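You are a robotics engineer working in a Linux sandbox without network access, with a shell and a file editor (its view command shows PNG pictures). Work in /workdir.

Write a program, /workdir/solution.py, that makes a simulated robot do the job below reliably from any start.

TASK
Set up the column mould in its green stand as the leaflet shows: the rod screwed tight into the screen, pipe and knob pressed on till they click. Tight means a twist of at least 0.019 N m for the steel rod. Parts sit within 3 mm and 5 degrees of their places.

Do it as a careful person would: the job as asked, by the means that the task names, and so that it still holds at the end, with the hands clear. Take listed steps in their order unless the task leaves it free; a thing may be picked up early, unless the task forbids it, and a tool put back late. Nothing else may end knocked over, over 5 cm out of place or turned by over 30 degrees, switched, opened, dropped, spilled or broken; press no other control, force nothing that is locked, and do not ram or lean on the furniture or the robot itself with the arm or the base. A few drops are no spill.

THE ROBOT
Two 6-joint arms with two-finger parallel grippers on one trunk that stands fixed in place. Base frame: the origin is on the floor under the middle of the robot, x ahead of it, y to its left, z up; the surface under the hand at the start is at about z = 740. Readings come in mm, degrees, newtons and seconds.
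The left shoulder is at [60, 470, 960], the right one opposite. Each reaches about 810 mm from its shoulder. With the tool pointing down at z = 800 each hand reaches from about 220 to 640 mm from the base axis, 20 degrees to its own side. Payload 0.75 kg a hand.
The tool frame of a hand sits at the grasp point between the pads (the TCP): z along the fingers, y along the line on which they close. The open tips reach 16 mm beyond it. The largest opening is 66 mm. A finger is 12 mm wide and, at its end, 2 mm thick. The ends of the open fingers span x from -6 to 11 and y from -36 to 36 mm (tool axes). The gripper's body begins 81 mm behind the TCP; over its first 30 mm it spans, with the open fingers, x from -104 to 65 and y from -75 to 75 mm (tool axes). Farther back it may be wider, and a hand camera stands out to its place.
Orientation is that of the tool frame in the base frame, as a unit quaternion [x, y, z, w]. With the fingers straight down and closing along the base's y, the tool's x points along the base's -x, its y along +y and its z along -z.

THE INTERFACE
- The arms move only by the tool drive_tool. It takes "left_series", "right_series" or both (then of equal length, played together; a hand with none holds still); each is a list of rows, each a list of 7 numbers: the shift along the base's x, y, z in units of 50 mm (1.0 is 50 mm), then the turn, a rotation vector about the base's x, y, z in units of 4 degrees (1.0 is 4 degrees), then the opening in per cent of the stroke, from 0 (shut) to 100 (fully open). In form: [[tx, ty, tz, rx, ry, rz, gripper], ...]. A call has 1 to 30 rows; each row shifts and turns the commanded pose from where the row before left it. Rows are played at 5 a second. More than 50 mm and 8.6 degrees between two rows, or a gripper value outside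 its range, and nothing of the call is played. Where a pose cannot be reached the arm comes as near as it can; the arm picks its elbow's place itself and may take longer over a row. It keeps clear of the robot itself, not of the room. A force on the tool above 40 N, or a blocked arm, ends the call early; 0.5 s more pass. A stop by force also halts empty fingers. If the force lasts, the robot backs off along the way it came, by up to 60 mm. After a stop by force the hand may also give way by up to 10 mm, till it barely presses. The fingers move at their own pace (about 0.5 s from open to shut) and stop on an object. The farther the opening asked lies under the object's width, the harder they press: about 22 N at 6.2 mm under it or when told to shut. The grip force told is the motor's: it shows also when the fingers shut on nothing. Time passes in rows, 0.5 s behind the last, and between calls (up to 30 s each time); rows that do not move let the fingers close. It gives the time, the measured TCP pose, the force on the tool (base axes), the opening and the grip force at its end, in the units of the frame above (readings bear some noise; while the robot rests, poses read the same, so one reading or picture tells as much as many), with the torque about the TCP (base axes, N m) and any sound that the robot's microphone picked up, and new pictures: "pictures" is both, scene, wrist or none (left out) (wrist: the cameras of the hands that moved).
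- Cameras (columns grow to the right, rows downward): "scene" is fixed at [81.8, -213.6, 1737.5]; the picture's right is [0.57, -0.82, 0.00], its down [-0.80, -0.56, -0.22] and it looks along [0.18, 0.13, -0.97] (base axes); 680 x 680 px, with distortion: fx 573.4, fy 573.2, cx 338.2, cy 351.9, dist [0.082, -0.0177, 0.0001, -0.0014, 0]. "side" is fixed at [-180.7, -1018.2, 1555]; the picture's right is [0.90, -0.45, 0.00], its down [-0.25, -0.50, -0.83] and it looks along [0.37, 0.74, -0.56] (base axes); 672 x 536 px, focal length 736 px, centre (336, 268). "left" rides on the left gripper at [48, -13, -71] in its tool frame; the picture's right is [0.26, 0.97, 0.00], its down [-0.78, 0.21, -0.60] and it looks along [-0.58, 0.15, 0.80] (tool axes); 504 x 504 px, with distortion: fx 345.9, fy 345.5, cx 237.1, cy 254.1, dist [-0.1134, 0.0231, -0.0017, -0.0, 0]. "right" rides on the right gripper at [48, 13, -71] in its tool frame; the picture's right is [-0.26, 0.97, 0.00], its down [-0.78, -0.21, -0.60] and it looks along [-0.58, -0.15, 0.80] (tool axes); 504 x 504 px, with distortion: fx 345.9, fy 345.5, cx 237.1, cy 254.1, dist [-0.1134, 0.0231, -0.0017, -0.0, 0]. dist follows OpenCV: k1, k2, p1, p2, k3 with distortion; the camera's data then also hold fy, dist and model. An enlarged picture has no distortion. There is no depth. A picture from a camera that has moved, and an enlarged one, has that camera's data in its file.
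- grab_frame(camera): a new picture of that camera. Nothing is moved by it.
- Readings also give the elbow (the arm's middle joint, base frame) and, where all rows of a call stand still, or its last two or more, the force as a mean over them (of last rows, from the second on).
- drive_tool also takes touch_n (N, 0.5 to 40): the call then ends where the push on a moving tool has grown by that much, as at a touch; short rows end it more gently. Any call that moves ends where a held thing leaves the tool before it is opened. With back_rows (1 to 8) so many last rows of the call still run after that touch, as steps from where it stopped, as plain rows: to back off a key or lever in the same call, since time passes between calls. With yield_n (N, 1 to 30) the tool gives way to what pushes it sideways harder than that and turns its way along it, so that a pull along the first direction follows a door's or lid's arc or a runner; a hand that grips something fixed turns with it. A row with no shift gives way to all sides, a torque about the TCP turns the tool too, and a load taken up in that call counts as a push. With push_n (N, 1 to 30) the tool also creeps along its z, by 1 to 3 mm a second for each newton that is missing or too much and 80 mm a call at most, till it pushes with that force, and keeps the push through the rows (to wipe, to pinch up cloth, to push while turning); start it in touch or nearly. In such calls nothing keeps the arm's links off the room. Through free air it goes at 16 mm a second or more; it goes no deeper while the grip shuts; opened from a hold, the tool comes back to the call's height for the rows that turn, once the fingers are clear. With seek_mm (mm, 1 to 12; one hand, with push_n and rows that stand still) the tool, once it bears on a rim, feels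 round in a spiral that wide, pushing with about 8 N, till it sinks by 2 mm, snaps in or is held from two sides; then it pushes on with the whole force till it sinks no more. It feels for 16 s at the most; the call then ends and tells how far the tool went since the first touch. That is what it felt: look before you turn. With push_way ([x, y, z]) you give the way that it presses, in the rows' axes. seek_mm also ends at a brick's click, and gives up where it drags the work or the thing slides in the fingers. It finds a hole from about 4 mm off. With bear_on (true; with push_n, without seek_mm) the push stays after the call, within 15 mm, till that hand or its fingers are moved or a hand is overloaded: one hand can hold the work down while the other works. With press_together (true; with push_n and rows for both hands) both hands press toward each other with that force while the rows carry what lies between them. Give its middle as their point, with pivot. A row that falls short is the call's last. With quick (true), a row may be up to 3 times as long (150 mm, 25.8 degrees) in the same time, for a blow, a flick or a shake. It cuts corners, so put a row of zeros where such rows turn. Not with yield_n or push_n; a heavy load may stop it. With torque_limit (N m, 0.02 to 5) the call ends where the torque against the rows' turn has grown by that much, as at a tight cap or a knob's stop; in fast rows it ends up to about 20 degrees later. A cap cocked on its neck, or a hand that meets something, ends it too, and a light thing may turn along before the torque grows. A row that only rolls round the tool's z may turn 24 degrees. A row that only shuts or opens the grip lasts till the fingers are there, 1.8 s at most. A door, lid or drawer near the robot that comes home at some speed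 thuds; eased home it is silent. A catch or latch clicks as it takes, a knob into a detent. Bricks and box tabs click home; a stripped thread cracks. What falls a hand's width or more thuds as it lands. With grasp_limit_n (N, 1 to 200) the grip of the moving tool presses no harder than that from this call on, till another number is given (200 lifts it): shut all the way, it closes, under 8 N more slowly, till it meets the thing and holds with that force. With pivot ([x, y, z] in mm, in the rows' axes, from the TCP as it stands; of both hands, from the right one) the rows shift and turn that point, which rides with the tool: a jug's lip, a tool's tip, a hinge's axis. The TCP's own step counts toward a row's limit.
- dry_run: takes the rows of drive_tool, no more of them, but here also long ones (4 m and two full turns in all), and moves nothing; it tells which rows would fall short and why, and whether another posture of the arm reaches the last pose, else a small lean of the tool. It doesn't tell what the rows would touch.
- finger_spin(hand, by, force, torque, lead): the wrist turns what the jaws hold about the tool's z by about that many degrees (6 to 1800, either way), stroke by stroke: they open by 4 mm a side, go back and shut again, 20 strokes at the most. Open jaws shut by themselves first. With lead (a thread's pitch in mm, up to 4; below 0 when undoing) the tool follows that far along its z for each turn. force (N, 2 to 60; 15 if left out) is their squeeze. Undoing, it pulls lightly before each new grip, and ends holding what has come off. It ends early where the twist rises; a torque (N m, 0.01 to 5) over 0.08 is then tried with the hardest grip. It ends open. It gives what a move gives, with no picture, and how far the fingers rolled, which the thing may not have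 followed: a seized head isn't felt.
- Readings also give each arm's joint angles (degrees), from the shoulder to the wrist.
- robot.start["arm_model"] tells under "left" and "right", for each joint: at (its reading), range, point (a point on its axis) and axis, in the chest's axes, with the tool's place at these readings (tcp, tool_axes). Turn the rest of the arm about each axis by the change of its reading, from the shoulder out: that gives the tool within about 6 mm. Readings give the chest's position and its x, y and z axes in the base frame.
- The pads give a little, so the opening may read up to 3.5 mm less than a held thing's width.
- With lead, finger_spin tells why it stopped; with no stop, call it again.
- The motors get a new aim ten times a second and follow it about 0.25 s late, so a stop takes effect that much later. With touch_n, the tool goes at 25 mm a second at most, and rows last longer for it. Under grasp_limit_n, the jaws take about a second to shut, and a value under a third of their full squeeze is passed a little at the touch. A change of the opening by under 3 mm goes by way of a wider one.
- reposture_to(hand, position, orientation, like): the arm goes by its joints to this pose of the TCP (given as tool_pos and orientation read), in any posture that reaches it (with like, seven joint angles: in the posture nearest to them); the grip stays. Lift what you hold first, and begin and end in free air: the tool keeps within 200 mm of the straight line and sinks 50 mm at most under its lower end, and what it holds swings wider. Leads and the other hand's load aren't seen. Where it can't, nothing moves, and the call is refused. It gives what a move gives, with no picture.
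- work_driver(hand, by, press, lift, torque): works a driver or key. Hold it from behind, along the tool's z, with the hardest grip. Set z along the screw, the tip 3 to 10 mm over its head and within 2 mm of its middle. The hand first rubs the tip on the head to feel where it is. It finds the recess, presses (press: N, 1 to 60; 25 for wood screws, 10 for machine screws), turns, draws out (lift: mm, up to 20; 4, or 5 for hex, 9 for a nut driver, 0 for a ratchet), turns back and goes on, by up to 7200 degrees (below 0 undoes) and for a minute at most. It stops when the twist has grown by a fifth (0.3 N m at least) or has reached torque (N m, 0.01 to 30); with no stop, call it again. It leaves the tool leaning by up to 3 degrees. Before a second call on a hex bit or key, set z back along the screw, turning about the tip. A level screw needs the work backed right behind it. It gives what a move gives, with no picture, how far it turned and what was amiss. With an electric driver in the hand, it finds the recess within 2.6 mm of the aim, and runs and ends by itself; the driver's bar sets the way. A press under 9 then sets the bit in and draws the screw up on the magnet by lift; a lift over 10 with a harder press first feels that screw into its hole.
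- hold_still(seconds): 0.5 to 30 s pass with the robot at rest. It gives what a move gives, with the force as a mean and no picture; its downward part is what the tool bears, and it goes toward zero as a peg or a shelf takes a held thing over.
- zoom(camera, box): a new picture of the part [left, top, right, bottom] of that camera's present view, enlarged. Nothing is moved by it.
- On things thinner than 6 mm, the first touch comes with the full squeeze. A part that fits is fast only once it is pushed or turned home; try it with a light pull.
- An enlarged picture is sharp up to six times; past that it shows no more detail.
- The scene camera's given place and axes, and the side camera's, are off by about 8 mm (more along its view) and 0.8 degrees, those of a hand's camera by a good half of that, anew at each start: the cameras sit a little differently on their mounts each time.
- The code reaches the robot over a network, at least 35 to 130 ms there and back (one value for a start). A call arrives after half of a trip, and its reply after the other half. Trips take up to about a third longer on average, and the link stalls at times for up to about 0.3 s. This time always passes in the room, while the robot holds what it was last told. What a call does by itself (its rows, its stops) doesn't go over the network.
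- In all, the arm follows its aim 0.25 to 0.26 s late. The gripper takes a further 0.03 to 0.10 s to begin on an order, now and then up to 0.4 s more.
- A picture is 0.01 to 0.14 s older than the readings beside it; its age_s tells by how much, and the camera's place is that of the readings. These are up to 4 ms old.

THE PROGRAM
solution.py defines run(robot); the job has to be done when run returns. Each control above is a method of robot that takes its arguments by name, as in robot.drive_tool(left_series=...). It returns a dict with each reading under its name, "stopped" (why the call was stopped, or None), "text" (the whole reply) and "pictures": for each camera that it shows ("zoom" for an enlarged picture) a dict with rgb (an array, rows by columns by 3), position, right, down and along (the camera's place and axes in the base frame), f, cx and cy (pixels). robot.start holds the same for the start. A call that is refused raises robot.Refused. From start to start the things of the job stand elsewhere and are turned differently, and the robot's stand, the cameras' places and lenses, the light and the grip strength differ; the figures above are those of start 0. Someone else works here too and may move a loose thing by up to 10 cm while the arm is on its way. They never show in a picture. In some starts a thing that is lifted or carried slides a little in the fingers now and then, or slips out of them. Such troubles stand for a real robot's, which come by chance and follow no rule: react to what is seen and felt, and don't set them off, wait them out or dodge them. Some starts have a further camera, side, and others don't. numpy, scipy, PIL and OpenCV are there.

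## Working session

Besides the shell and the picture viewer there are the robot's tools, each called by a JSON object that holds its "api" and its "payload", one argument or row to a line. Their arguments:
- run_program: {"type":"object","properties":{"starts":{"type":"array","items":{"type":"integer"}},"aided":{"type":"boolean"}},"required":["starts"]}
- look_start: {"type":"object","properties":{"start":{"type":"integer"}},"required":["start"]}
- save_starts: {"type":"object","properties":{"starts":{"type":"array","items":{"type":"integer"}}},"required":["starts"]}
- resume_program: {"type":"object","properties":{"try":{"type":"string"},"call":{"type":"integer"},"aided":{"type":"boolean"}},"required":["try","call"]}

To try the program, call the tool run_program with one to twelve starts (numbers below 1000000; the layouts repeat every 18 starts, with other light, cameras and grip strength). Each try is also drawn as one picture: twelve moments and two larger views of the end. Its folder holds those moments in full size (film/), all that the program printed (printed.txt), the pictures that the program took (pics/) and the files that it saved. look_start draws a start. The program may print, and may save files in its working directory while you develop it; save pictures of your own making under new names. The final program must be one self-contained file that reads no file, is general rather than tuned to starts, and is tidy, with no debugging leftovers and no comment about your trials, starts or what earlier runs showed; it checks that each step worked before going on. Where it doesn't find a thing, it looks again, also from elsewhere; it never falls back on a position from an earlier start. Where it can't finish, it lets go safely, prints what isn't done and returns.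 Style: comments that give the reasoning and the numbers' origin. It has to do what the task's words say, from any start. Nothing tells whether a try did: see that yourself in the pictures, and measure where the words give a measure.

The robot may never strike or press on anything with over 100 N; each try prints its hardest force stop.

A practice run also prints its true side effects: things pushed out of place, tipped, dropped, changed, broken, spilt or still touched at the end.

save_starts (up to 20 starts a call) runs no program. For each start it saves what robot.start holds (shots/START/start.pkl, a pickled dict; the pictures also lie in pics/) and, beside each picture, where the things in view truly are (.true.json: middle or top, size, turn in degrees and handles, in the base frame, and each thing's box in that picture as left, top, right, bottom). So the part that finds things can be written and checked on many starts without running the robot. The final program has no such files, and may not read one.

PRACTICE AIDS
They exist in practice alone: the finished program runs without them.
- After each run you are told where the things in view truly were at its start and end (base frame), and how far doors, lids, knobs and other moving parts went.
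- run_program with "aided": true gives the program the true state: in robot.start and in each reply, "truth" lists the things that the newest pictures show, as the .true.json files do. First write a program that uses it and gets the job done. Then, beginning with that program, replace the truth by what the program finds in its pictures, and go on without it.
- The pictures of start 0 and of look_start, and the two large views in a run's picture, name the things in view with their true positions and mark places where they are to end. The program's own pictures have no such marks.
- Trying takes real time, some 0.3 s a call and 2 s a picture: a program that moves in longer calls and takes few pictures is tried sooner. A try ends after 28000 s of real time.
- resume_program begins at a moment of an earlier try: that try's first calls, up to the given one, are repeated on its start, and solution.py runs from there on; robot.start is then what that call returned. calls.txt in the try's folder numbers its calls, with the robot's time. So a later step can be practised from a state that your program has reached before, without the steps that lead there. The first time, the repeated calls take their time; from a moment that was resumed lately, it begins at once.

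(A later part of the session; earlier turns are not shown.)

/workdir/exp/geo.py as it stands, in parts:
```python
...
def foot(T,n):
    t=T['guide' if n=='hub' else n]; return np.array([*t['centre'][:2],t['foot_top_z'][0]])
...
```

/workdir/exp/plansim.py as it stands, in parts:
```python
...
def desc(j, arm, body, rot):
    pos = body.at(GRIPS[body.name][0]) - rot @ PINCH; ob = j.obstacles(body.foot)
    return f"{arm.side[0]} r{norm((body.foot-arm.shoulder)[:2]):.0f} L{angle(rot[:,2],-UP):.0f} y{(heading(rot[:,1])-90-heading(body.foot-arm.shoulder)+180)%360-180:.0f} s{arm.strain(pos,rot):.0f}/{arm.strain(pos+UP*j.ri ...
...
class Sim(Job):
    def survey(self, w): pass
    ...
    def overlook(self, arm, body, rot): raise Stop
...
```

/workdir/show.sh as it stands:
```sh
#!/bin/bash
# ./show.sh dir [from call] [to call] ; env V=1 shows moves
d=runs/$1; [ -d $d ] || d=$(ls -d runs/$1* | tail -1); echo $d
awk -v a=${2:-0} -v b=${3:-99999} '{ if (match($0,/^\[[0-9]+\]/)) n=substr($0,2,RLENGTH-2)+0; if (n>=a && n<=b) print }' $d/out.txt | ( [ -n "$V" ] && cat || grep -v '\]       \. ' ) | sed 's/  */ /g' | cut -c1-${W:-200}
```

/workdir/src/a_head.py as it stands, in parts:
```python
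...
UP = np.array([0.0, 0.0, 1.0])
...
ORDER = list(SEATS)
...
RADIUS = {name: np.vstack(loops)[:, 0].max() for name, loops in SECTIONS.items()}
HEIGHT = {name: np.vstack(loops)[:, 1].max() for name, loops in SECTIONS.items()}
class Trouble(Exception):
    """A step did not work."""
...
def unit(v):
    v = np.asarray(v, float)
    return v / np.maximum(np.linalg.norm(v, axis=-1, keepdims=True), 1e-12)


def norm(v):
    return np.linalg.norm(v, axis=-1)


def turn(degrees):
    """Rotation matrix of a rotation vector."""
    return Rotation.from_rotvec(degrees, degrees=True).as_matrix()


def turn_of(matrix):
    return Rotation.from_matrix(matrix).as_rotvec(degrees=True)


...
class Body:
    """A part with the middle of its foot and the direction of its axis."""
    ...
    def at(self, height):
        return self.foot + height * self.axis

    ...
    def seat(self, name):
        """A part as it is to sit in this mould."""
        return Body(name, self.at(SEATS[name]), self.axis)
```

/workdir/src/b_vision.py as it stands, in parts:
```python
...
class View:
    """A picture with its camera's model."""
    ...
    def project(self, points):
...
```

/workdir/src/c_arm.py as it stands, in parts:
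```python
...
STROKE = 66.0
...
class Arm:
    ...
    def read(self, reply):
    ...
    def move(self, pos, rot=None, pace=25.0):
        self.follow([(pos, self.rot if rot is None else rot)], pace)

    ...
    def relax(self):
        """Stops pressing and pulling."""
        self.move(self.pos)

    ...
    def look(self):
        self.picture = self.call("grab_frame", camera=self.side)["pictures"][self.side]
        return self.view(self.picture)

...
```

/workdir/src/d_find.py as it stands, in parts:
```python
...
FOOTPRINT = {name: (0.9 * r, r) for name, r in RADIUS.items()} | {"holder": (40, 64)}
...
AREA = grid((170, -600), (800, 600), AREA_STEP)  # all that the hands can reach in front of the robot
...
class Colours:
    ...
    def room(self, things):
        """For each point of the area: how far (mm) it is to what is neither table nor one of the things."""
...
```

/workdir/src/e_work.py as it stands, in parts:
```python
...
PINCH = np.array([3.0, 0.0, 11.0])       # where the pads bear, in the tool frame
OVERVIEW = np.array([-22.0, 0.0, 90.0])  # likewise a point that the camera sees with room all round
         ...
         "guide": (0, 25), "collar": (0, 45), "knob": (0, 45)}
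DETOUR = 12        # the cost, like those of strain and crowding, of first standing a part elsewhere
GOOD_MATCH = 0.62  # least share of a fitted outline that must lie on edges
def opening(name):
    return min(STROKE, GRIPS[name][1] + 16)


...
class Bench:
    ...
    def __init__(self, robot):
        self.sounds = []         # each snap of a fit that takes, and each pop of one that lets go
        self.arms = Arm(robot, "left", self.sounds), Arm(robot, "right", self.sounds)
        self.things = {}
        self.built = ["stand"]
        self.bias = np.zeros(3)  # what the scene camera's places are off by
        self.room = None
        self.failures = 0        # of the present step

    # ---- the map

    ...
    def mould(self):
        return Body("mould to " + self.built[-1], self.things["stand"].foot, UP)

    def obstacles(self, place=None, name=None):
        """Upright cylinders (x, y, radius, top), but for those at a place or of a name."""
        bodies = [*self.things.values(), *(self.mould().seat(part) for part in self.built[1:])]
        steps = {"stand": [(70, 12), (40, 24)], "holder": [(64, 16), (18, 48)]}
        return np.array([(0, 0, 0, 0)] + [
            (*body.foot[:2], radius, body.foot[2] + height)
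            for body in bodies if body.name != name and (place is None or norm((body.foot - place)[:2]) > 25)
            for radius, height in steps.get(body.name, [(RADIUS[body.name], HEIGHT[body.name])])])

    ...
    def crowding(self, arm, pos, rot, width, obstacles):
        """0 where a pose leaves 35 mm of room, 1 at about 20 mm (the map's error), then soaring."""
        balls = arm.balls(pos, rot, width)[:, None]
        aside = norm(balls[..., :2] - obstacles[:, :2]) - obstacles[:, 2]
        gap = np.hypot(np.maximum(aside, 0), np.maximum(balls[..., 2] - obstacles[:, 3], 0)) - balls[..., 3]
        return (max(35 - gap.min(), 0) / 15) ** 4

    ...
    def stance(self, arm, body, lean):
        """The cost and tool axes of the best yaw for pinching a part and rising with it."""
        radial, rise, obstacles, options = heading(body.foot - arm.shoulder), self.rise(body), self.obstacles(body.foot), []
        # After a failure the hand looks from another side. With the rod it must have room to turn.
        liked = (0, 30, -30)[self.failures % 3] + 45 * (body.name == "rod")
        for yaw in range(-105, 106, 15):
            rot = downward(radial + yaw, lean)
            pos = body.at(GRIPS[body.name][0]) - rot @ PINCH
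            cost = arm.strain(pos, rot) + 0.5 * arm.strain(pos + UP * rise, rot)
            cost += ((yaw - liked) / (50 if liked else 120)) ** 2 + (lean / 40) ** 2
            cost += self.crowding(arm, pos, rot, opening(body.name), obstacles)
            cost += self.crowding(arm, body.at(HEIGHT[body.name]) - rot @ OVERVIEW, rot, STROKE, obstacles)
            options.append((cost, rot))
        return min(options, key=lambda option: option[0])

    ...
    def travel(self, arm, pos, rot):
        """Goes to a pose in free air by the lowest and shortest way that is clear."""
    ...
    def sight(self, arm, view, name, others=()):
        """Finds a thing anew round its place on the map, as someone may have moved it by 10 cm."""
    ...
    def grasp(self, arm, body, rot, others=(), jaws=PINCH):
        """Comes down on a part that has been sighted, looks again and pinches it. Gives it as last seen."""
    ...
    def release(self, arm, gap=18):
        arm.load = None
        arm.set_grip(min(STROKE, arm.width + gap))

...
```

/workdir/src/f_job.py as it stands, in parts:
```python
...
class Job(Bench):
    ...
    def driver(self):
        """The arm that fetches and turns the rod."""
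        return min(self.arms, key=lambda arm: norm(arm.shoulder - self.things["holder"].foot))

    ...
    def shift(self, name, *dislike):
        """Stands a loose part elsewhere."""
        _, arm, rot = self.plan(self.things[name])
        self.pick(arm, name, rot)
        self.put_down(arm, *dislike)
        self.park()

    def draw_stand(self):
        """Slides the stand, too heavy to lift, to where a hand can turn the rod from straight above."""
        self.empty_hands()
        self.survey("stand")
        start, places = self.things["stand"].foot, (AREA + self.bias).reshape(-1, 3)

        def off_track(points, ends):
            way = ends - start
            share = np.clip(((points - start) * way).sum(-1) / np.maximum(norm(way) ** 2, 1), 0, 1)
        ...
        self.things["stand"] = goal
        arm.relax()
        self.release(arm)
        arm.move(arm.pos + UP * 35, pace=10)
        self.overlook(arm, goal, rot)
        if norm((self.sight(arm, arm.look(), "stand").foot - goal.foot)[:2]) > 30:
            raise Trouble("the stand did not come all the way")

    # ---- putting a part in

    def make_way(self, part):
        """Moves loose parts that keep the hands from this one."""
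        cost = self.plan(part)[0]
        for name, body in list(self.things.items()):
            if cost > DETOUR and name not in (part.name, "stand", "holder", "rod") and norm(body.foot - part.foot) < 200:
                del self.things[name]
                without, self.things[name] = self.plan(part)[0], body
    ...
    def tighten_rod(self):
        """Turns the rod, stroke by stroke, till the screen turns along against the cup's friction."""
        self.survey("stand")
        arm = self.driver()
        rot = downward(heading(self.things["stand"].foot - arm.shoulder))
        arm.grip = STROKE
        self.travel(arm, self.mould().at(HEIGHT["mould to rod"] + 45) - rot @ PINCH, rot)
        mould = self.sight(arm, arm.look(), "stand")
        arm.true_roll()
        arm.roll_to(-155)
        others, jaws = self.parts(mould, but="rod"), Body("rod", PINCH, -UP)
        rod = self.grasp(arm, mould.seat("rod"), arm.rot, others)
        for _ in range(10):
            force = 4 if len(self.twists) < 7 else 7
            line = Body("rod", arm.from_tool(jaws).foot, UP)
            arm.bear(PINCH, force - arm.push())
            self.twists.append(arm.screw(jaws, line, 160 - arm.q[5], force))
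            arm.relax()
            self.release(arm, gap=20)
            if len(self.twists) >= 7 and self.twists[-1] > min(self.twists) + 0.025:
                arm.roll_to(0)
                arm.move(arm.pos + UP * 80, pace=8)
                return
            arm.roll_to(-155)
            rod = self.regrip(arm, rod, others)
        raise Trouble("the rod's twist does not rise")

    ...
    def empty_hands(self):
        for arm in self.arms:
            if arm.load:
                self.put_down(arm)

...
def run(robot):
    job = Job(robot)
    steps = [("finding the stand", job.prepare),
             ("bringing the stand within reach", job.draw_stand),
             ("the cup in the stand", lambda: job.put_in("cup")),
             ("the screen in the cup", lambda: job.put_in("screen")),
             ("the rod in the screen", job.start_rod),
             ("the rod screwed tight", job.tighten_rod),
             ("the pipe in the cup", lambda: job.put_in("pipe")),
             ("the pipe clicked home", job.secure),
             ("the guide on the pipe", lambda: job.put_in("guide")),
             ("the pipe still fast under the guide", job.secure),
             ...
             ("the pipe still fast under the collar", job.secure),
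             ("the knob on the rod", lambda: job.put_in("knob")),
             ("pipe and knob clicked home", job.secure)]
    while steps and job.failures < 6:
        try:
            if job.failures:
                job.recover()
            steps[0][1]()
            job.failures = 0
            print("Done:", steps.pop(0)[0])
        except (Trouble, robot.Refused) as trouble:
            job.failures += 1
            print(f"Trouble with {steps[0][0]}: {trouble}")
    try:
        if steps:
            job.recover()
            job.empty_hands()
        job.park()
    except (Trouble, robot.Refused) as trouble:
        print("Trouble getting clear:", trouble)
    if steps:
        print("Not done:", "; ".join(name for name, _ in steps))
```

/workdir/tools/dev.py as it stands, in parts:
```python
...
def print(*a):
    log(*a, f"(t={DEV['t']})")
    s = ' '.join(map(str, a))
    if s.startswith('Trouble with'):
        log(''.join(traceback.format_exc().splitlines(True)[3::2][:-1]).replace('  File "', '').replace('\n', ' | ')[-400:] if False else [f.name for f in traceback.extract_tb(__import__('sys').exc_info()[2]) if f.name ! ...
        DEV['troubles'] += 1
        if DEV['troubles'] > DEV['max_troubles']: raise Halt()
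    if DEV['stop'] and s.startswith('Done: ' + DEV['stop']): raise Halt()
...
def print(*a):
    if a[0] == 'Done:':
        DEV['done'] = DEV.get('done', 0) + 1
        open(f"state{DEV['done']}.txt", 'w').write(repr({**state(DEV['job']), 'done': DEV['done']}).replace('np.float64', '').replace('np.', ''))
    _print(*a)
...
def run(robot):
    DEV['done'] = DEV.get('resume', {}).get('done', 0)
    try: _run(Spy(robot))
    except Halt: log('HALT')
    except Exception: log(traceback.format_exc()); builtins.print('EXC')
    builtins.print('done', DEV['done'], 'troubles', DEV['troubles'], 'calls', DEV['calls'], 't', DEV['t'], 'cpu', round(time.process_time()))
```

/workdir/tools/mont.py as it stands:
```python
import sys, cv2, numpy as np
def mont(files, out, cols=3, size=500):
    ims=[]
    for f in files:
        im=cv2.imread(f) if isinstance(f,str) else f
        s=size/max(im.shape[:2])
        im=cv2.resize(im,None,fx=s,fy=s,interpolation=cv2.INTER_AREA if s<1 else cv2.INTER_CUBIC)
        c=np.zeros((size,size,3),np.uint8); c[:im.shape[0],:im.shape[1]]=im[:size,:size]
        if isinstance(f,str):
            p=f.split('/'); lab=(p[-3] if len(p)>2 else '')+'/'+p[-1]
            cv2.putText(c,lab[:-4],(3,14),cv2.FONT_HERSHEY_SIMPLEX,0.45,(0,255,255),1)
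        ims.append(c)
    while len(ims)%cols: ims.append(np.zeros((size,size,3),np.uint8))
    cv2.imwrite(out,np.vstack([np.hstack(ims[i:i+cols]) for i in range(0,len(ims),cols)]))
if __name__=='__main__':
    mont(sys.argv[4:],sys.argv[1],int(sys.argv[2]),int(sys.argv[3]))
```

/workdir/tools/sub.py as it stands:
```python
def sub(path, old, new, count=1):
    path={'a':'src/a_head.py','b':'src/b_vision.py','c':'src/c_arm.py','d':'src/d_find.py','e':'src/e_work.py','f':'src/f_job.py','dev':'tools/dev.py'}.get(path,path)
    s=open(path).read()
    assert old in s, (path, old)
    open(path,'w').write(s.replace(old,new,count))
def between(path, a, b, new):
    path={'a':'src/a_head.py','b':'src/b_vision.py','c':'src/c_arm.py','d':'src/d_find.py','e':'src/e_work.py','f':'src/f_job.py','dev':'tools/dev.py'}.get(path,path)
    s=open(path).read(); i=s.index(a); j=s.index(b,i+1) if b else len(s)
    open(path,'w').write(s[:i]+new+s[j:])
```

```bash
cd /workdir && V=1 W=190 ./show.sh 044_start3 590 608; W=190 ./show.sh 044_start5 22 45;  W=190 ./show.sh 044_start6 86 106; W=190 ./show.sh 044_start7 190 262; W=190 ./show.sh 044_start9 262 290; python3 tools/mont.py tmp/a.png 3 420 runs/044_start3/pics/$(ls runs/044_start3/pics | grep png | tail -2 | head -1) runs/044_start3/pics/$(ls runs/044_start3/pics | grep png | tail -1) runs/044_start5/v0031.jpg runs/044_start6/v0095.jpg runs/044_start9/v0273.jpg
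```

```text
runs/044_start3
[590] . move left [ 318.7 470.1 1039. ] err [-1.3 0.1 -0.8] 0.3 F [ 0.2 0.6 -6.3]
[591] survey knob bias [ -3.7 -14. ] {'holder': [526, -181], 'stand': [-7, -11], 'knob': [-10, -16]}
[591] plan knob [247.9 -97.3]->[247.9 -97.3] right cost 8.1 lean 30 yaw -45
[591] plan knob [247.9 -97.3]->[336.3 -71.5] right cost 4.6 lean 30 yaw -45
[591] plan knob [247.9 -97.3]->[247.9 -97.3] right cost 8.1 lean 30 yaw -45
[592] . move right [ 286.2 -383.6 988.4] err [ 0.8 -1.6 1.4] 0.2 F [11.4 2.8 4.1]
[593] . move right [ 233. -249.5 907.6] err [-3.3 0.2 -0.4] 1.0 F [0.2 0. 6.5]
[594] !! drive_tool stopped=None ["right hand out of reach, approached as far as the arm can: row 5 (row 5: the arm would meet the robot's body; short by 11.0 mm and 1.0 degrees)"]
[594] . move right [ 195.7 -154. 843.1] err [ 8.6 -36.6 14.2] 4.0 F [ -0.5 -10.5 3.7]
[595] !! drive_tool stopped=None ["right hand out of reach, approached as far as the arm can: row 1 (row 1: the arm would meet the robot's body; short by 19.0 mm and 2.0 degrees)"]
[595] . move right [ 196. -153.7 841.9] err [ 8.9 -36.3 13. ] 3.9 F [ -2.3 -10.4 3.6]
[596] Trouble with the knob on the rod: the knob is not seen near its place (t=762.8)
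[596] ['run', '<lambda>', 'put_in', 'lay_in', 'bring', 'fetch', 'pick', 'sight']
[597] . move right [ 194.8 -152.6 886.7] err [-1.2 1.1 -0.2] 0.3 F [ 1.7 -0.7 -9.9]
[598] . move right [ 212.5 -196.8 910.8] err [-0.2 1.1 2.2] 0.5 F [ 3.6 12.6 -3.7]
[599] . move right [ 260.5 -332.3 972.1] err [-5.8 1.7 -2.1] 0.8 F [-0.9 1. -9.4]
[600] . move right [ 318.2 -472.2 1036.5] err [-1.8 -2.2 -3.3] 1.2 F [-9.7 1.2 -7.6]
[601] . move right [ 320. -470.3 1039.7] err [ 0. -0.3 -0.1] 0.4 F [-1.1 -0.8 -8. ]
[602] survey knob bias [ -3.7 -14. ] {'holder': [526, -181], 'stand': [-7, -11], 'knob': [-10, -16]}
[602] plan knob [247.9 -97.3]->[247.9 -97.3] right cost 12.3 lean 30 yaw -45
[602] plan knob [247.9 -97.3]->[336.3 -71.5] right cost 6.7 lean 30 yaw -45
[602] plan knob [247.9 -97.3]->[247.9 -97.3] right cost 12.3 lean 30 yaw -45
[603] . move right [ 288.6 -379.9 990.9] err [1.8 2.2 3.9] 1.1 F [10.9 3.5 4.2]
[604] . move right [ 239.7 -250.6 906.5] err [ 2.8 -0.9 -1.5] 0.8 F [ 0.9 -0.7 4.7]
[605] !! drive_tool stopped=None ["right hand out of reach, approached as far as the arm can: row 5 (row 5: the arm would meet the robot's body; short by 8.0 mm and 1.0 degrees)"]
[605] . move right [ 197.5 -150.7 840.1] err [ 10.4 -33.3 11.2] 3.1 F [ -1.2 -10.5 3.2]
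[606] !! drive_tool stopped=None ["right hand out of reach, approached as far as the arm can: row 1 (row 1: the arm would meet the robot's body; short by 19.0 mm and 1.0 degrees)"]
[606] . move right [ 197.6 -149.8 840. ] err [ 10.5 -32.4 11.1] 3.0 F [ -0.4 -11.5 4. ]
[607] Trouble with the knob on the rod: the knob is not seen near its place (t=779.1)
[607] ['run', '<lambda>', 'put_in', 'lay_in', 'bring', 'fetch', 'pick', 'sight']
[608] . move right [ 196.4 -149.3 884.7] err [-1.2 0.5 -0.3] 0.4 F [ 1.1 -0.4 -9.6]
runs/044_start5
[22] survey stand bias [0. 0.] {'holder': [20, 2], 'stand': [17, 6], 'cup': [17, 3], 'screen': [20, 4], 'pipe': [16, 2], 'guide': [18, 2], 'collar': [15, 4], 'knob': [17, 4], 'rod': [20, 2]}
[22] Done: finding the stand (t=32.9)
[23] survey stand bias [-13.9 -2.9] {'holder': [6, 0], 'stand': [2, 3], 'cup': [3, 0], 'screen': [6, 1], 'pipe': [2, -1], 'guide': [4, 0], 'collar': [1, 1], 'knob': [3, 1], 'rod': [6, 0]}
[23] plan cup [319.1 -73.3]->[319.1 -73.3] right cost 0.0 lean 0 yaw -0
[28] fit cup [315.3 -78.5 738.7] tilt [1. 0.1] q 0.91 n 131 moved [ 2.8 0.2 -1.3] | cup [316.0, -73.0] z740.0 t0 y-75.0
[29] fit cup [315.1 -78.8 738.8] tilt [1.2 0.5] q 0.94 n 164 moved [-0.2 -0.3 0.1] | cup [316.0, -73.0] z740.0 t0 y-75.0
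[29] skew right [ 0.5 -1.2 0. ]
[31] fit cup [315.1 -76.3 738.1] tilt [ 0.1 -0.1] q 0.04 n 155 moved [-2.4 1.5 -1.1] | cup [367.0, -83.0] z740.0 t0 y-77.0
[31] Trouble with bringing the stand within reach: the cup is not seen where it should be (t=49.1)
[31] ['run', 'draw_stand', 'shift', 'pick', 'grasp', 'measure']
[37] survey stand bias [-13.9 -2.9] {'holder': [6, 0], 'stand': [2, 3], 'cup': [4, 0], 'screen': [6, 1], 'pipe': [2, -1], 'guide': [5, -1], 'collar': [1, 1], 'knob': [3, 1], 'rod': [6, 0]}
[37] plan cup [370.9 -82.8]->[370.9 -82.8] right cost 0.3 lean 5 yaw -315
[42] fit cup [368.7 -85.4 739.7] tilt [ 0.3 -0.9] q 0.98 n 131 moved [ 0.1 1.7 -0.3] | cup [367.0, -83.0] z740.0 t0 y-77.0
[43] fit cup [368.8 -85.5 740.2] tilt [ 0.3 -0.4] q 1.00 n 170 moved [ 0.1 -0.1 0.4] | cup [367.0, -83.0] z740.0 t0 y-77.0
[43] skew right [ 0.1 -1.5 0. ]
[45] fit cup [369.3 -87.3 739.7] tilt [-0.1 0.2] q 0.99 n 165 moved [-0. -1. -0.3] | cup [367.0, -83.0] z740.0 t0 y-77.0
runs/044_start6
[88] survey cup bias [4.1 0.8] {'holder': [573, -232], 'stand': [16, -10], 'screen': [11, -9], 'pipe': [6, -11], 'guide': [13, -7], 'collar': [6, -11], 'knob': [11, -7], 'rod': [11, -7], 'cu
[88] plan cup [ 579.8 -485.4]->[ 579.8 -485.4] right cost 0.3 lean 10 yaw 0
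[88] plan cup [ 579.8 -485.4]->[410.7 -96.7] right cost 0.2 lean 10 yaw 0
[88] plan cup [ 579.8 -485.4]->[ 579.8 -485.4] right cost 0.3 lean 10 yaw 0
[92] fit cup [ 561.4 -475. 736.9] tilt [ 0.7 -2.1] q 0.98 n 140 moved [ 4.9 -1. -3.1] | cup [565.0, -479.0] z740.0 t0 y-126.0
[93] fit cup [ 560.8 -474.9 737. ] tilt [ 2.1 -2.6] q 0.92 n 173 moved [-0.5 0.2 0.1] | cup [565.0, -479.0] z740.0 t0 y-126.0
[93] skew right [-0.7 -2.5 0. ]
[95] fit cup [ 564.9 -480. 737.4] tilt [0. 0.] q 0.00 n 171 moved [0. 0. 0.] | cup [553.0, -572.0] z740.0 t0 y-125.0
[95] Trouble with the cup in the stand: the cup is not seen where it should be (t=144.7)
[95] ['run', '<lambda>', 'put_in', 'lay_in', 'bring', 'fetch', 'pick', 'grasp', 'measure']
[103] fit cup [ 550.4 -572.4 738.2] tilt [ 0. -0.] q 0.96 n 54 moved [ 4.1 -2.4 -1.8] | cup [553.0, -572.0] z740.0 t0 y-125.0
[103] survey cup bias [4.1 0.8] {'holder': [11, -7], 'stand': [16, -10], 'screen': [11, -9], 'pipe': [6, -11], 'guide': [13, -7], 'collar': [6, -11], 'knob': [11, -7], 'rod': [11, -7], 'cup'
[103] plan cup [ 550.4 -572.4]->[ 550.4 -572.4] right cost 0.1 lean 10 yaw 30
[103] plan cup [ 550.4 -572.4]->[410.7 -96.7] right cost 0.2 lean 10 yaw 30
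[103] plan cup [ 550.4 -572.4]->[ 550.4 -572.4] right cost 0.1 lean 10 yaw 30
runs/044_start7
[192] feed rod to 48: 47.5 n 1 miss [-1. -1.5] push -8.1 | rod [290.0, 36.0] z787.0 t0 y-53.0
[193] fit rod [291. 32.7 792.5] tilt [-0. 0.3] q 0.99 n 155 moved [-0. 0.1 0. ] | rod [290.0, 36.0] z787.0 t0 y-53.0
[193] load rod pinch [-0.2 0.2 0.1] h 118.2 axis [-17.7 -0. ] w 7.1
[193] fit mould to screen [294.9 36.3 744.3] tilt [-0. 0.3] q 0.98 n 55 moved [ 0.6 -0.5 -0.7] | stand [293.0, 41.0] z740.0 t0 y-97.0
[194] fit screen [293.2 33.1 762.6] tilt [0. 0.5] q 1.00 n 84 moved [-1.7 -3.3 0.3] | screen [292.0, 38.0] z758.0 t0 y-136.0
[194] takes rod True off [-2.2 -0.6] h 48.2<inf tilt 0.0
[202] feed rod to 34: 39.6 n 8 miss [-0.3 1.1] push 4.6 | rod [291.0, 35.0] z779.0 t1 y-53.0
[203] fit rod [293. 32.2 784. ] tilt [-0.1 0.1] q 0.99 n 164 moved [ 0.1 -2.2 0. ] | rod [291.0, 35.0] z779.0 t1 y-53.0
[203] load rod pinch [-0.3 0.2 0.1] h 118.1 axis [-18.7 -0.1] w 7.1
[206] screw twist 0.050 miss [ 3.5 -5.3] z 909.0 push 4.6 | rod [291.0, 39.0] z779.0 t2 y-169.0; screen [292.0, 36.0] z757.0 t2 y-137.0; cup [293.0, 40.0] z754.0 t0 y-16.0
[208] fit rod [296.8 29.6 791.3] tilt [-1.8 1.1] q 0.98 n 161 moved [0.3 2. 0.2] | rod [290.0, 39.0] z790.0 t2 y-169.0
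[208] load rod pinch [ 0.1 0.3 -0. ] h 117.9 axis [-19.2 -1.1] w 7.2
[209] fit cup [299.9 33.9 756.2] tilt [-2.8 -2. ] q 1.00 n 52 moved [ 6.6 0.7 -2.1] | cup [293.0, 40.0] z754.0 t2 y-16.0
[209] fit screen [297.6 29.2 769.7] tilt [-2.2 1.3] q 0.98 n 65 moved [ 0.1 -0. 4.4] | screen [291.0, 36.0] z768.0 t2 y-137.0
[216] feed rod to -20: -0.9 n 6 miss [ 1. -0.1] push 2.5 | rod [289.0, 37.0] z779.0 t1 y-169.0
[218] grip right 25 -> 24.9
[219] Done: the rod in the screen (t=265.3)
[225] survey stand bias [-7.3 16.3] {'holder': [422, -99], 'stand': [6, 4], 'pipe': [3, 3], 'guide': [2, 0], 'collar': [3, 5], 'knob': [1, 1]}
[231] fit mould to rod [300.9 30.8 741.4] tilt [-2. -2.] q 0.87 n 82 moved [ 1.5 -13.8 1.4] | stand [293.0, 41.0] z740.0 t0 y-97.0
[232] fit mould to rod [300.6 32.3 743.8] tilt [-1.1 -0.9] q 0.97 n 95 moved [-0.3 1.5 2.3] | stand [293.0, 41.0] z740.0 t0 y-97.0
[232] skew right [-2.1 -4. 0. ]
[233] !! drive_tool stopped=None ['right hand out of reach, approached as far as the arm can: row 3 (row 3: the arm is stretched; short by 2.0 mm and 4.0 degrees)']
[235] !! drive_tool stopped=None ['right hand out of reach, approached as far as the arm can: row 4 (row 4: the arm is stretched; short by 2.0 mm and 4.0 degrees)']
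[236] !! drive_tool stopped=None ['right hand out of reach, approached as far as the arm can: row 4 (row 4: the arm is stretched; short by 2.0 mm and 7.0 degrees)']
[240] !! drive_tool stopped=None ['right hand out of reach, approached as far as the arm can: row 1 (row 1: the arm is stretched; short by 2.0 mm and 18.0 degrees)']
[241] !! drive_tool stopped=None ['right hand out of reach, approached as far as the arm can: row 5 (row 5: the arm is stretched; short by 2.0 mm and 7.0 degrees)']
[243] fit rod [293.7 23.4 782.9] tilt [-0.7 1.7] q 0.95 n 227 moved [-2.1 -4.8 4.2] | rod [290.0, 37.0] z779.0 t0 y-169.0
[259] feed rod to 120: 120.1 n 15 miss [-1. -1.6] push -11.2 | rod [290.0, 37.0] z779.0 t0 y-169.0
[262] grip right 0 -> 8.0
runs/044_start9
[262] grip right 25 -> 24.8
[263] Done: the rod in the screen (t=330.2)
[268] survey stand bias [ 14.9 -14. ] {'holder': [-4, -5], 'stand': [6, -3], 'pipe': [-2, -3], 'guide': [-5, 1], 'collar': [4, -4], 'knob': [-3, 1]}
[273] fit mould to rod [357.5 -52.7 740.3] tilt [-0.9 0.3] q 0.58 n 81 moved [ 0.1 -1.2 0.3] | stand [351.0, -48.0] z740.0 t0 y-125.0
[273] fit mould to rod [357.5 -52.7 740.3] tilt [-0.9 0.3] q 0.58 n 81 moved [ 2.1 -3.2 0.3] | stand [351.0, -48.0] z740.0 t0 y-125.0
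[273] Trouble with the rod screwed tight: the stand is not seen near its place (t=347.0)
[273] ['run', 'tighten_rod', 'sight']
[279] survey stand bias [ 14.9 -14. ] {'holder': [-4, -5], 'stand': [6, -3], 'pipe': [-2, -3], 'guide': [-4, 2], 'collar': [4, -4], 'knob': [-3, 1]}
[284] fit mould to rod [356.8 -52.2 736.3] tilt [-0.2 -0.9] q 0.69 n 84 moved [-0.6 -0.7 -3.7] | stand [351.0, -48.0] z740.0 t0 y-125.0
[284] fit mould to rod [356.8 -52.2 736.3] tilt [-0.3 -0.9] q 0.69 n 84 moved [-1.3 -4. -3.7] | stand [351.0, -48.0] z740.0 t0 y-125.0
[285] fit mould to rod [356.5 -53.1 734.7] tilt [-0. -0.5] q 0.86 n 90 moved [-0.3 -0.9 -1.7] | stand [351.0, -48.0] z740.0 t0 y-125.0
[285] skew right [ 0.4 -1.1 -0. ]
```

View /workdir/tmp/a.png

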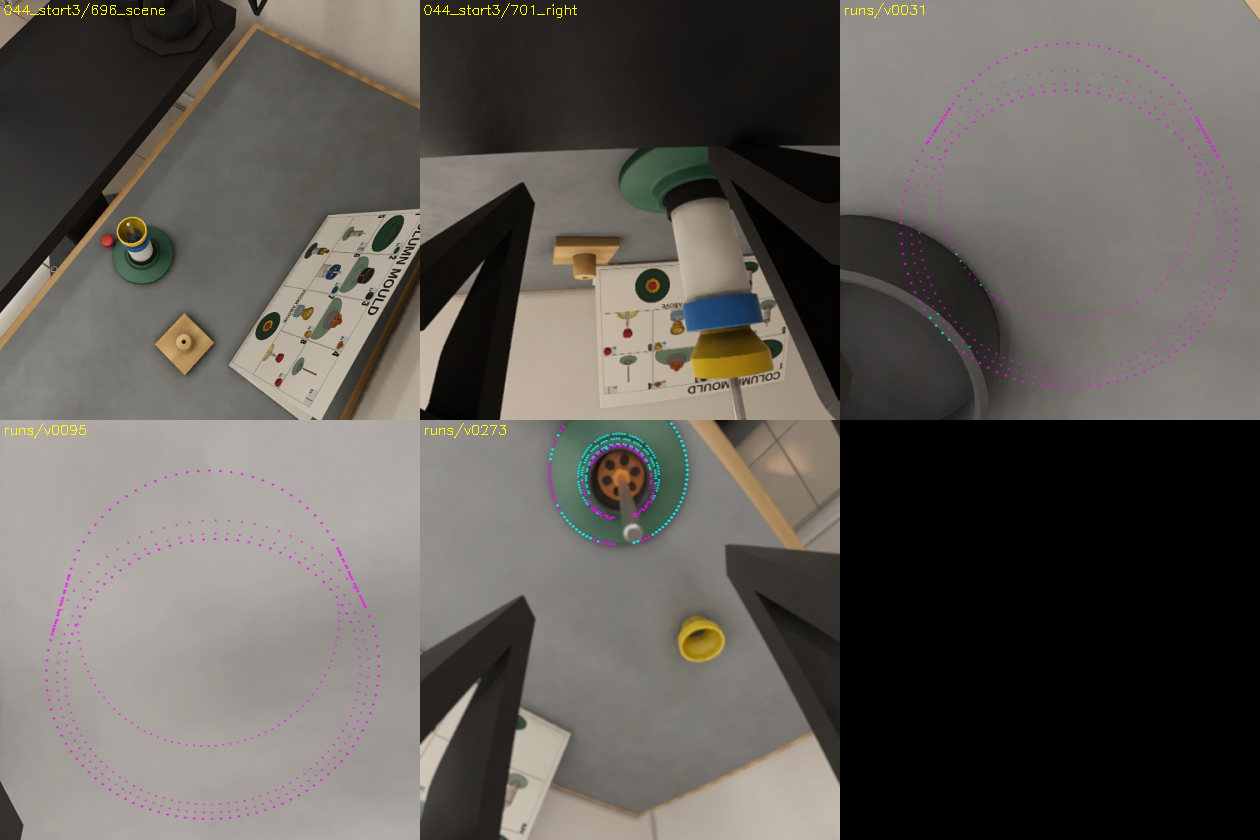

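```bash
cd /workdir && python3 - <<'EOF'
exec(open('/workdir/tools/off.py').read())
ims=[]
for s,c in [(0,'scene'),(0,'side'),(3,'scene'),(6,'scene')]:
    S=pickle.load(open(f'shots/{s}/start.pkl','rb'))
    if c not in S['pictures']: continue
    v=View(S['pictures'][c]); im=(255*(v.rgb[...,::-1]/255)**0.5).astype(np.uint8).copy()
    for x,z,col in [(160,830,(0,0,255)),(180,830,(0,255,0)),(160,800,(255,0,0))]:
        for p in v.project([[x,y,z] for y in range(-600,601,40)]): cv2.circle(im,tuple(p.astype(int)),1,col,-1)
    cv2.imwrite(f'tmp/d{s}{c}.png',im); ims.append(f'tmp/d{s}{c}.png')
import subprocess; subprocess.run(['python3','tools/mont.py','tmp/a.png','2','680',*ims])
EOF
```

```text
(no output)
```

View /workdir/tmp/a.png

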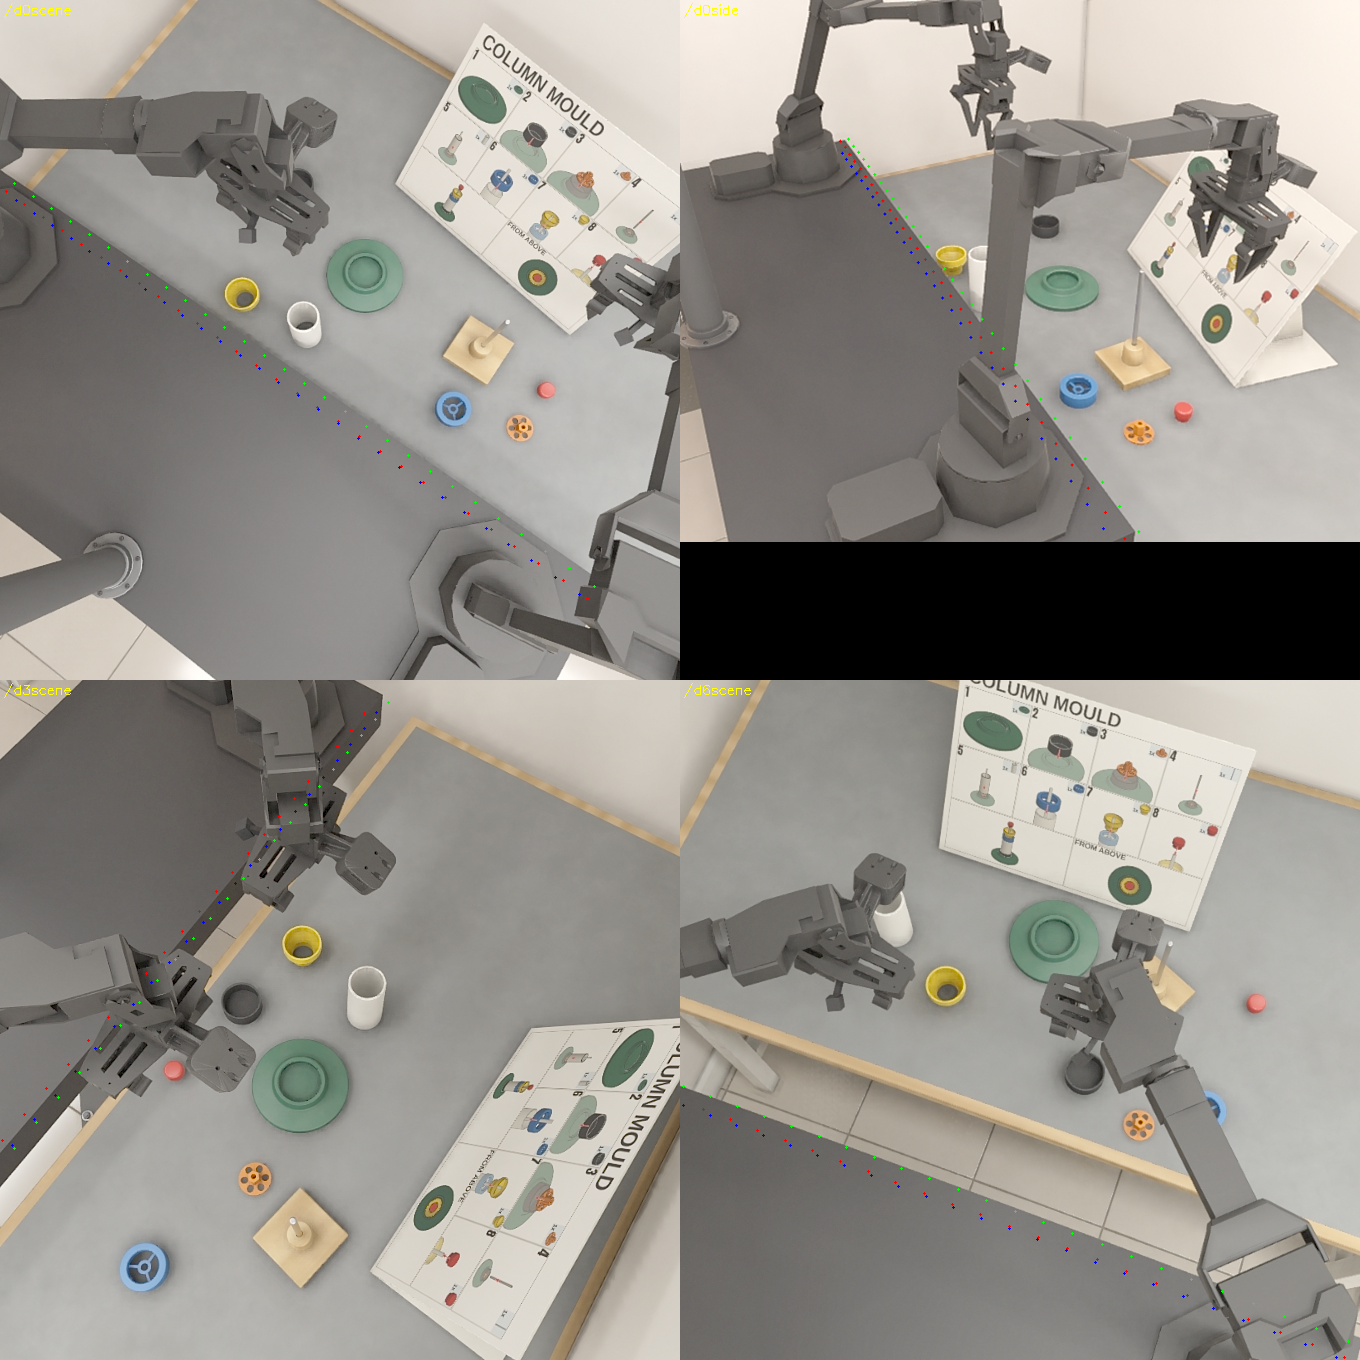

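```bash
cd /workdir && cat exp/plansim.py; ls shots
```

```text
# planning only, on true places
exec(open('/workdir/tools/off.py').read())
import json, time
np.set_printoptions(precision=0)
class R: pass
def desc(j, arm, body, rot):
    pos = body.at(GRIPS[body.name][0]) - rot @ PINCH; ob = j.obstacles(body.foot)
    return f"{arm.side[0]} r{norm((body.foot-arm.shoulder)[:2]):.0f} L{angle(rot[:,2],-UP):.0f} y{(heading(rot[:,1])-90-heading(body.foot-arm.shoulder)+180)%360-180:.0f} s{arm.strain(pos,rot):.0f}/{arm.strain(pos+UP*j.rise(body),rot):.0f} c{j.crowding(arm,pos,rot,opening(body.name),ob):.0f}"
class Stop(Exception): pass
class Sim(Job):
    def survey(self, w): pass
    def park(self, b=0): pass
    def overlook(self, arm, body, rot): raise Stop
    def plan(self, a, b=None):
        if b and a.name == 'stand': self.goal = b
        return super().plan(a, b)
    def pick(self, arm, name, rot):
        b = self.things[name]; print('  ', name, b.foot[:2], desc(self, arm, b, rot), end=' -> ')
        arm.pos, arm.rot = b.at(GRIPS[name][0]) - rot @ PINCH, rot; arm.load = arm.to_tool(b); del self.things[name]
    def put_down(self, arm, dislike=lambda p: 0):
        n = arm.load.name; s = self.free_place(arm, n, dislike); print('PUT', s.foot[:2], desc(self, arm, s, self.stance(arm, s, arm.lean())[1])); self.things[n] = s; arm.load = None
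for s in map(int, sys.argv[1:]):
    r = R(); r.start = pickle.load(open(f'shots/{s}/start.pkl', 'rb')); j = Sim(r); t0 = time.time()
    for f in glob.glob(f'shots/{s}/pics/*.true.json'):
        for t in json.load(open(f))['things']:
            n = t['name'].split()[-1]
            if n != 'leaflet': j.things[n] = Body(n, np.r_[t['centre'][:2], TABLE + 16 * (n == 'rod')], UP)
    room = Colours(View(r.start['pictures']['scene']), MIDDLE).room(j.things.values())
    hull = np.zeros(room.shape, np.uint8); n, lab, st, _ = cv2.connectedComponentsWithStats((room > 20).astype(np.uint8)); big = np.isin(lab, 1 + np.flatnonzero(st[1:, 4] > 1500))
    cv2.fillConvexPoly(hull, cv2.convexHull(np.argwhere(big)[:, ::-1].astype(np.int32)), 1); j.room = (cv2.distanceTransform(np.pad(hull, 1), cv2.DIST_L2, 5)[1:-1, 1:-1] * 5 + 20) * hull
    if s == 2: j.room = np.minimum(j.room, np.maximum(AREA[..., 0] - 315, 0))
    print(s, 'stand', j.things['stand'].foot[:2], 'edge x', AREA[np.argmax(hull[:, 115]), 0, 0] - 20)
    try: j.draw_stand()
    except Stop: j.things['stand'] = j.goal
    print('   goal', j.things['stand'].foot[:2], [int(norm((j.things['stand'].foot - a.shoulder)[:2])) for a in j.arms])
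    for name in ORDER[1:]:
        arm = j.fetch(name); seat = j.mould().seat(name); print(desc(j, arm, seat, j.stance(arm, seat, arm.lean())[1])); arm.load = None; j.built.append(name)
    print('   cpu', round(time.time() - t0))
0
1
10
11
12
13
14
15
16
17
18
19
2
20
21
22
23
24
25
26
27
28
29
3
30
31
32
33
34
35
36
37
38
39
4
40
41
42
43
44
45
46
47
48
49
5
50
51
52
53
54
55
56
57
6
7
8
9
```

```bash
cd /workdir && cat > /tmp/p.py <<'EOF'
exec(open('tools/sub.py').read())
sub('e', "DETOUR = 12  ", """# The robot's own deck as a huge cylinder (x, y, radius, top): its front edge is at x = 175.
DECK = (175 - 1e5, 0, 1e5, 835)
DETOUR = 12  """)
sub('e', "np.array([(0, 0, 0, 0)] + [", "np.array([DECK] + [")
sub('e', """        self.failures = 0        # of the present step
""", """        self.failures = 0        # of the present step
        self.shunned = []        # the hands' axes at those failures
""")
sub('e', """        # After a failure the hand looks from another side. With the rod it must have room to turn.
        liked = (0, 30, -30)[self.failures % 3] + 45 * (body.name == "rod")
""", """        liked = 45 * (body.name == "rod")  # with the rod the hand must have room to turn
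""")
sub('e', """            cost += self.crowding(arm, pos, rot, opening(body.name), obstacles)
""", """            cost += sum(1.5 * np.exp(-(norm(turn_of(rot @ bad.T)) / 25) ** 2) for bad in self.shunned)
            cost += self.crowding(arm, pos, rot, opening(body.name), obstacles)
""")
between('f', "    def draw_stand(self):", "    # ---- putting a part in", '''    def site(self):
        """The best place for the stand, or None if it stands well; loose parts are cleared off its way there."""
        start, places = self.things["stand"].foot, (AREA + self.bias).reshape(-1, 3)

        def off_track(points, ends):
            way = ends - start
            share = np.clip(((points - start) * way).sum(-1) / np.maximum(norm(way) ** 2, 1), 0, 1)
            return norm(points - start - share[..., None] * way) - RADIUS["stand"]

        length = norm(places - start)
        cost = length / 200 + (length > 25) + (np.maximum(85 - self.room.ravel(), 0) / 5) ** 2
        for arm in self.arms:  # pointing down a hand is at ease up to 460 mm, leaning up to 560 mm
            far = np.maximum(norm((places - arm.shoulder)[:, :2]) - (460 if arm is self.driver() else 560), 0) / 60
            cost += far ** 2 + (arm is self.driver()) * far ** 6
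        in_way = {name: off_track(body.foot, places) - FOOTPRINT[name][1] < min(20, norm(body.foot - start) - 135)
                  if name == "holder" else off_track(body.foot, places) - RADIUS[name] < 20
                  for name, body in self.things.items() if name not in ("stand", "rod")}
        best = np.argmin(cost + sum(blocks * (100 if name == "holder" else 0.7) for name, blocks in in_way.items()))
        if length[best] <= 25:
            return None
        for name in [name for name, blocks in in_way.items() if blocks[best]]:
            self.shift(name, lambda spots: (np.maximum(160 - off_track(spots, places[best]), 0) / 50) ** 4)
        return Body("stand", places[best], UP)

    def draw_stand(self, goal):
        """Slides the stand, which is too heavy to lift."""
        start = self.things["stand"]
        _, arm, rot = self.plan(start, goal)
        self.overlook(arm, start, rot)
        stand = self.sight(arm, arm.look(), "stand").seat("stand")
        if norm((stand.foot - start.foot)[:2]) > 30:
            raise Trouble("the stand has been moved")
        # Pinching the socket's wall on the leading side lets the stand trail instead of swinging round.
        stand = self.grasp(arm, stand, rot, jaws=PINCH + [0, np.copysign(33.5, (start.foot - goal.foot) @ rot[:, 1]), 0])
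        way = (goal.foot - stand.foot) * [1, 1, 0]
        arm.move(arm.pos + way + 12 * unit(way), pace=5)  # under that pull the soft joints trail by 12 mm
        self.things["stand"] = goal
        arm.relax()
        self.release(arm)
        arm.move(arm.pos + UP * 35, pace=10)

    def make_site(self):
        """Brings the stand to where a hand can turn the rod from above, and makes room for the mould."""
        self.empty_hands()
        self.survey("stand")
        for _ in range(3):  # the holder may bar the straight way
            if goal := self.site():
                self.draw_stand(goal)
                self.survey("stand")
        for i, name in enumerate(ORDER):
            if i > ORDER.index("rod") and name in self.things:
                now, self.built = self.plan(self.things[name])[0], ORDER[:i]
                then, self.built = self.plan(self.things[name])[0], ORDER[:1]
                if then > now + 4:
                    self.shift(name)

''')
sub('f', "job.draw_stand)", "job.make_site)")
sub('f', """            job.failures = 0
""", """            job.failures, job.shunned = 0, []
""")
sub('f', """            job.failures += 1
""", """            job.failures += 1
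            job.shunned += [arm.rot for arm in job.arms]
""")
sub('f', """        self.travel(arm, self.mould().at(HEIGHT["mould to rod"] + 45) - rot @ PINCH, rot)
""", """        self.travel(arm, self.mould().at(HEIGHT["mould to rod"] + 45) - rot @ (PINCH - [60, 0, 0]), rot)
""")
EOF
python3 /tmp/p.py; python3 - <<'EOF'
s=open('/workdir/exp/plansim.py').read()
s=s.replace("""    def overlook(self, arm, body, rot): raise Stop
    def plan(self, a, b=None):
        if b and a.name == 'stand': self.goal = b
        return super().plan(a, b)
""","""    def draw_stand(self, goal):
        _, arm, rot = self.plan(self.things['stand'], goal); print('   DRAW', goal.foot[:2], desc(self, arm, self.things['stand'], rot), '->', desc(self, arm, goal, rot)); self.things['stand'] = goal
""").replace("""    try: j.draw_stand()
    except Stop: j.things['stand'] = j.goal
""","    j.make_site()\n").replace("c{j.crowding(arm,pos,rot,opening(body.name),ob):.0f}","c{j.crowding(arm,pos,rot,opening(body.name),ob):.0f}/{j.crowding(arm,body.at(HEIGHT[body.name])-rot@OVERVIEW,rot,STROKE,ob):.0f}")
open('/workdir/exp/plansim.py','w').write(s)
EOF
(python3 exp/plansim.py 0 1 2 3 4 5 6 7 8 > tmp/p1.txt &  python3 exp/plansim.py 9 10 11 12 13 14 15 16 17 > tmp/p2.txt; wait); cat tmp/p1.txt tmp/p2.txt | grep -E "stand|DRAW|PUT|goal|[sc]([2-9]|[0-9][0-9])/|/([3-9]|[0-9][0-9])"
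```

```text
0 stand [402. -37.] edge x 180.0
   pipe [253. -13.] r r496 L10 y0 s0/0 c0/0 -> PUT [ 530. -390.] r r477 L10 y0 s0/0 c0/0
   DRAW [280. -55.] r r552 L15 y0 s0/0 c0/0 -> r r470 L15 y-10 s0/0 c0/0
   goal [280. -55.] [569, 469]
1 stand [478.  -4.] edge x 220.0
   collar [324. -20.] r r522 L15 y0 s0/0 c0/0 -> PUT [ 530. -300.] r r500 L15 y0 s0/0 c0/0
   DRAW [300. -20.] r r626 L25 y0 s1/1 c0/0 -> r r510 L25 y-14 s0/0 c0/0
   goal [300. -20.] [545, 509]
2 stand [520. -86.] edge x 170.0
   guide [ 388. -149.] r r459 L0 y0 s0/0 c0/0 -> PUT [ 440. -390.] r r388 L0 y0 s0/0 c0/0
   DRAW [400. -90.] r r599 L25 y0 s0/0 c0/0 -> r r510 L25 y-8 s0/0 c0/0
   goal [400. -90.] [655, 509]
   pipe [558.  43.] l r656 L40 y0 s0/1 c0/0 -> PUT [590. 300.] l r557 L40 y-45 s0/0 c0/0
   cup [648.  33.] l r733 L50 y0 s10/2 c0/0 -> l r655 L50 y-45 s1/1 c0/0
3 stand [419.   3.] edge x 210.0
   knob [258. -81.] r r436 L0 y0 s0/0 c0/0 -> PUT [ 260. -270.] r r283 L0 y15 s0/0 c0/0
   DRAW [305. -65.] r r594 L20 y0 s0/0 c0/0 -> r r473 L20 y-6 s0/0 c0/0
   goal [305. -65.] [588, 473]
4 stand [535.  41.] edge x 250.0
   guide [450. -97.] r r540 L20 y-30 s0/0 c0/0 -> PUT [290. 120.] r r633 L20 y0 s1/1 c0/0
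   DRAW [355. -70.] l r640 L30 y15 s1/1 c0/0 -> l r615 L30 y34 s1/1 c0/0
   goal [355. -70.] [615, 497]
5 stand [457.  19.] edge x 150.0
   cup [316. -73.] r r472 L0 y0 s0/0 c0/0 -> PUT [ 290. -360.] r r255 L0 y0 s0/0 c0/0
   DRAW [290. -60.] l r601 L20 y0 s1/1 c0/0 -> l r578 L20 y18 s0/0 c0/0
   goal [290. -60.] [578, 470]
6 stand [594. -55.] edge x 305.0
   cup [ 405. -169.] r r458 L0 y0 s0/0 c0/0 -> PUT [ 500. -450.] r r441 L0 y0 s0/0 c0/0
   DRAW [385. -85.] r r676 L35 y0 s1/1 c0/0 -> r r504 L35 y-12 s11/6 c0/0
   goal [385. -85.] [643, 503]
7 stand [427.  49.] edge x 210.0
   DRAW [290.  40.] l r559 L20 y0 s0/0 c0/0 -> l r488 L20 y13 s0/0 c0/0
   cup [ 262. -114.] r r409 L0 y-15 s0/0 c0/0 -> PUT [ 290. -390.] r r244 L0 y0 s0/0 c0/0
   DRAW [290. -15.] l r488 L10 y0 s0/0 c0/0 -> l r537 L10 y3 s0/0 c25/0
   goal [290. -15.] [536, 509]
8 stand [288. -54.] edge x 170.0
   goal [288. -54.] [571, 474]
9 stand [532. -97.] edge x 220.0
   cup [379. -32.] r r542 L15 y0 s0/0 c0/0 -> PUT [ 380. -420.] r r324 L15 y-60 s0/0 c0/0
   DRAW [300. -40.] r r602 L25 y0 s0/0 c0/0 -> r r493 L25 y-23 s0/0 c7/0
   goal [300. -40.] [563, 492]
10 stand [314. 166.] edge x 220.0
   cup [264. -96.] r r426 L10 y-90 s0/0 c0/0 -> PUT [ 320. -420.] r r265 L10 y60 s0/0 c0/0
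   DRAW [300. -50.] l r396 L20 y-45 s0/0 c0/0 -> l r573 L20 y-30 s0/0 c0/0
   goal [300. -50.] [572, 483]
11 stand [327.  44.] edge x 200.0
   cup [ 314. -121.] r r432 L0 y0 s0/0 c0/0 -> PUT [ 320. -270.] r r328 L0 y-45 s0/0 c0/0
   DRAW [280. -50.] r r579 L20 y0 s0/0 c0/0 -> r r474 L20 y0 s0/0 c0/0
   goal [280. -50.] [564, 474]
12 stand [500. -54.] edge x 200.0
   DRAW [285. -50.] r r606 L25 y-15 s0/0 c0/0 -> r r476 L25 y-33 s0/0 c3/2
   goal [285. -50.] [566, 476]
13 stand [425. -71.] edge x 240.0
   DRAW [320. -60.] r r541 L15 y0 s0/0 c0/0 -> r r486 L15 y-10 s0/0 c1/0
   goal [320. -60.] [590, 485]
14 stand [497. -52.] edge x 220.0
   DRAW [300. -40.] r r605 L25 y0 s0/0 c0/0 -> r r492 L25 y-17 s0/0 c0/0
   goal [300. -40.] [563, 492]
15 stand [364. -25.] edge x 170.0
   DRAW [280. -55.] r r539 L15 y0 s0/0 c0/0 -> r r470 L15 y-6 s0/0 c8/0
   goal [280. -55.] [569, 469]
16 stand [359. -23.] edge x 185.0
   DRAW [280. -55.] r r538 L15 y0 s0/0 c0/0 -> r r470 L15 y-6 s0/0 c11/0
   goal [280. -55.] [569, 469]
17 stand [315.  84.] edge x 185.0
   knob [254. -93.] r r424 L15 y60 s0/0 c0/0 -> PUT [ 290. -270.] r r305 L15 y-60 s0/0 c0/0
   DRAW [265. -50.] l r463 L15 y0 s0/0 c0/0 -> l r559 L15 y12 s0/0 c0/1
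   goal [265. -50.] [559, 467]
```

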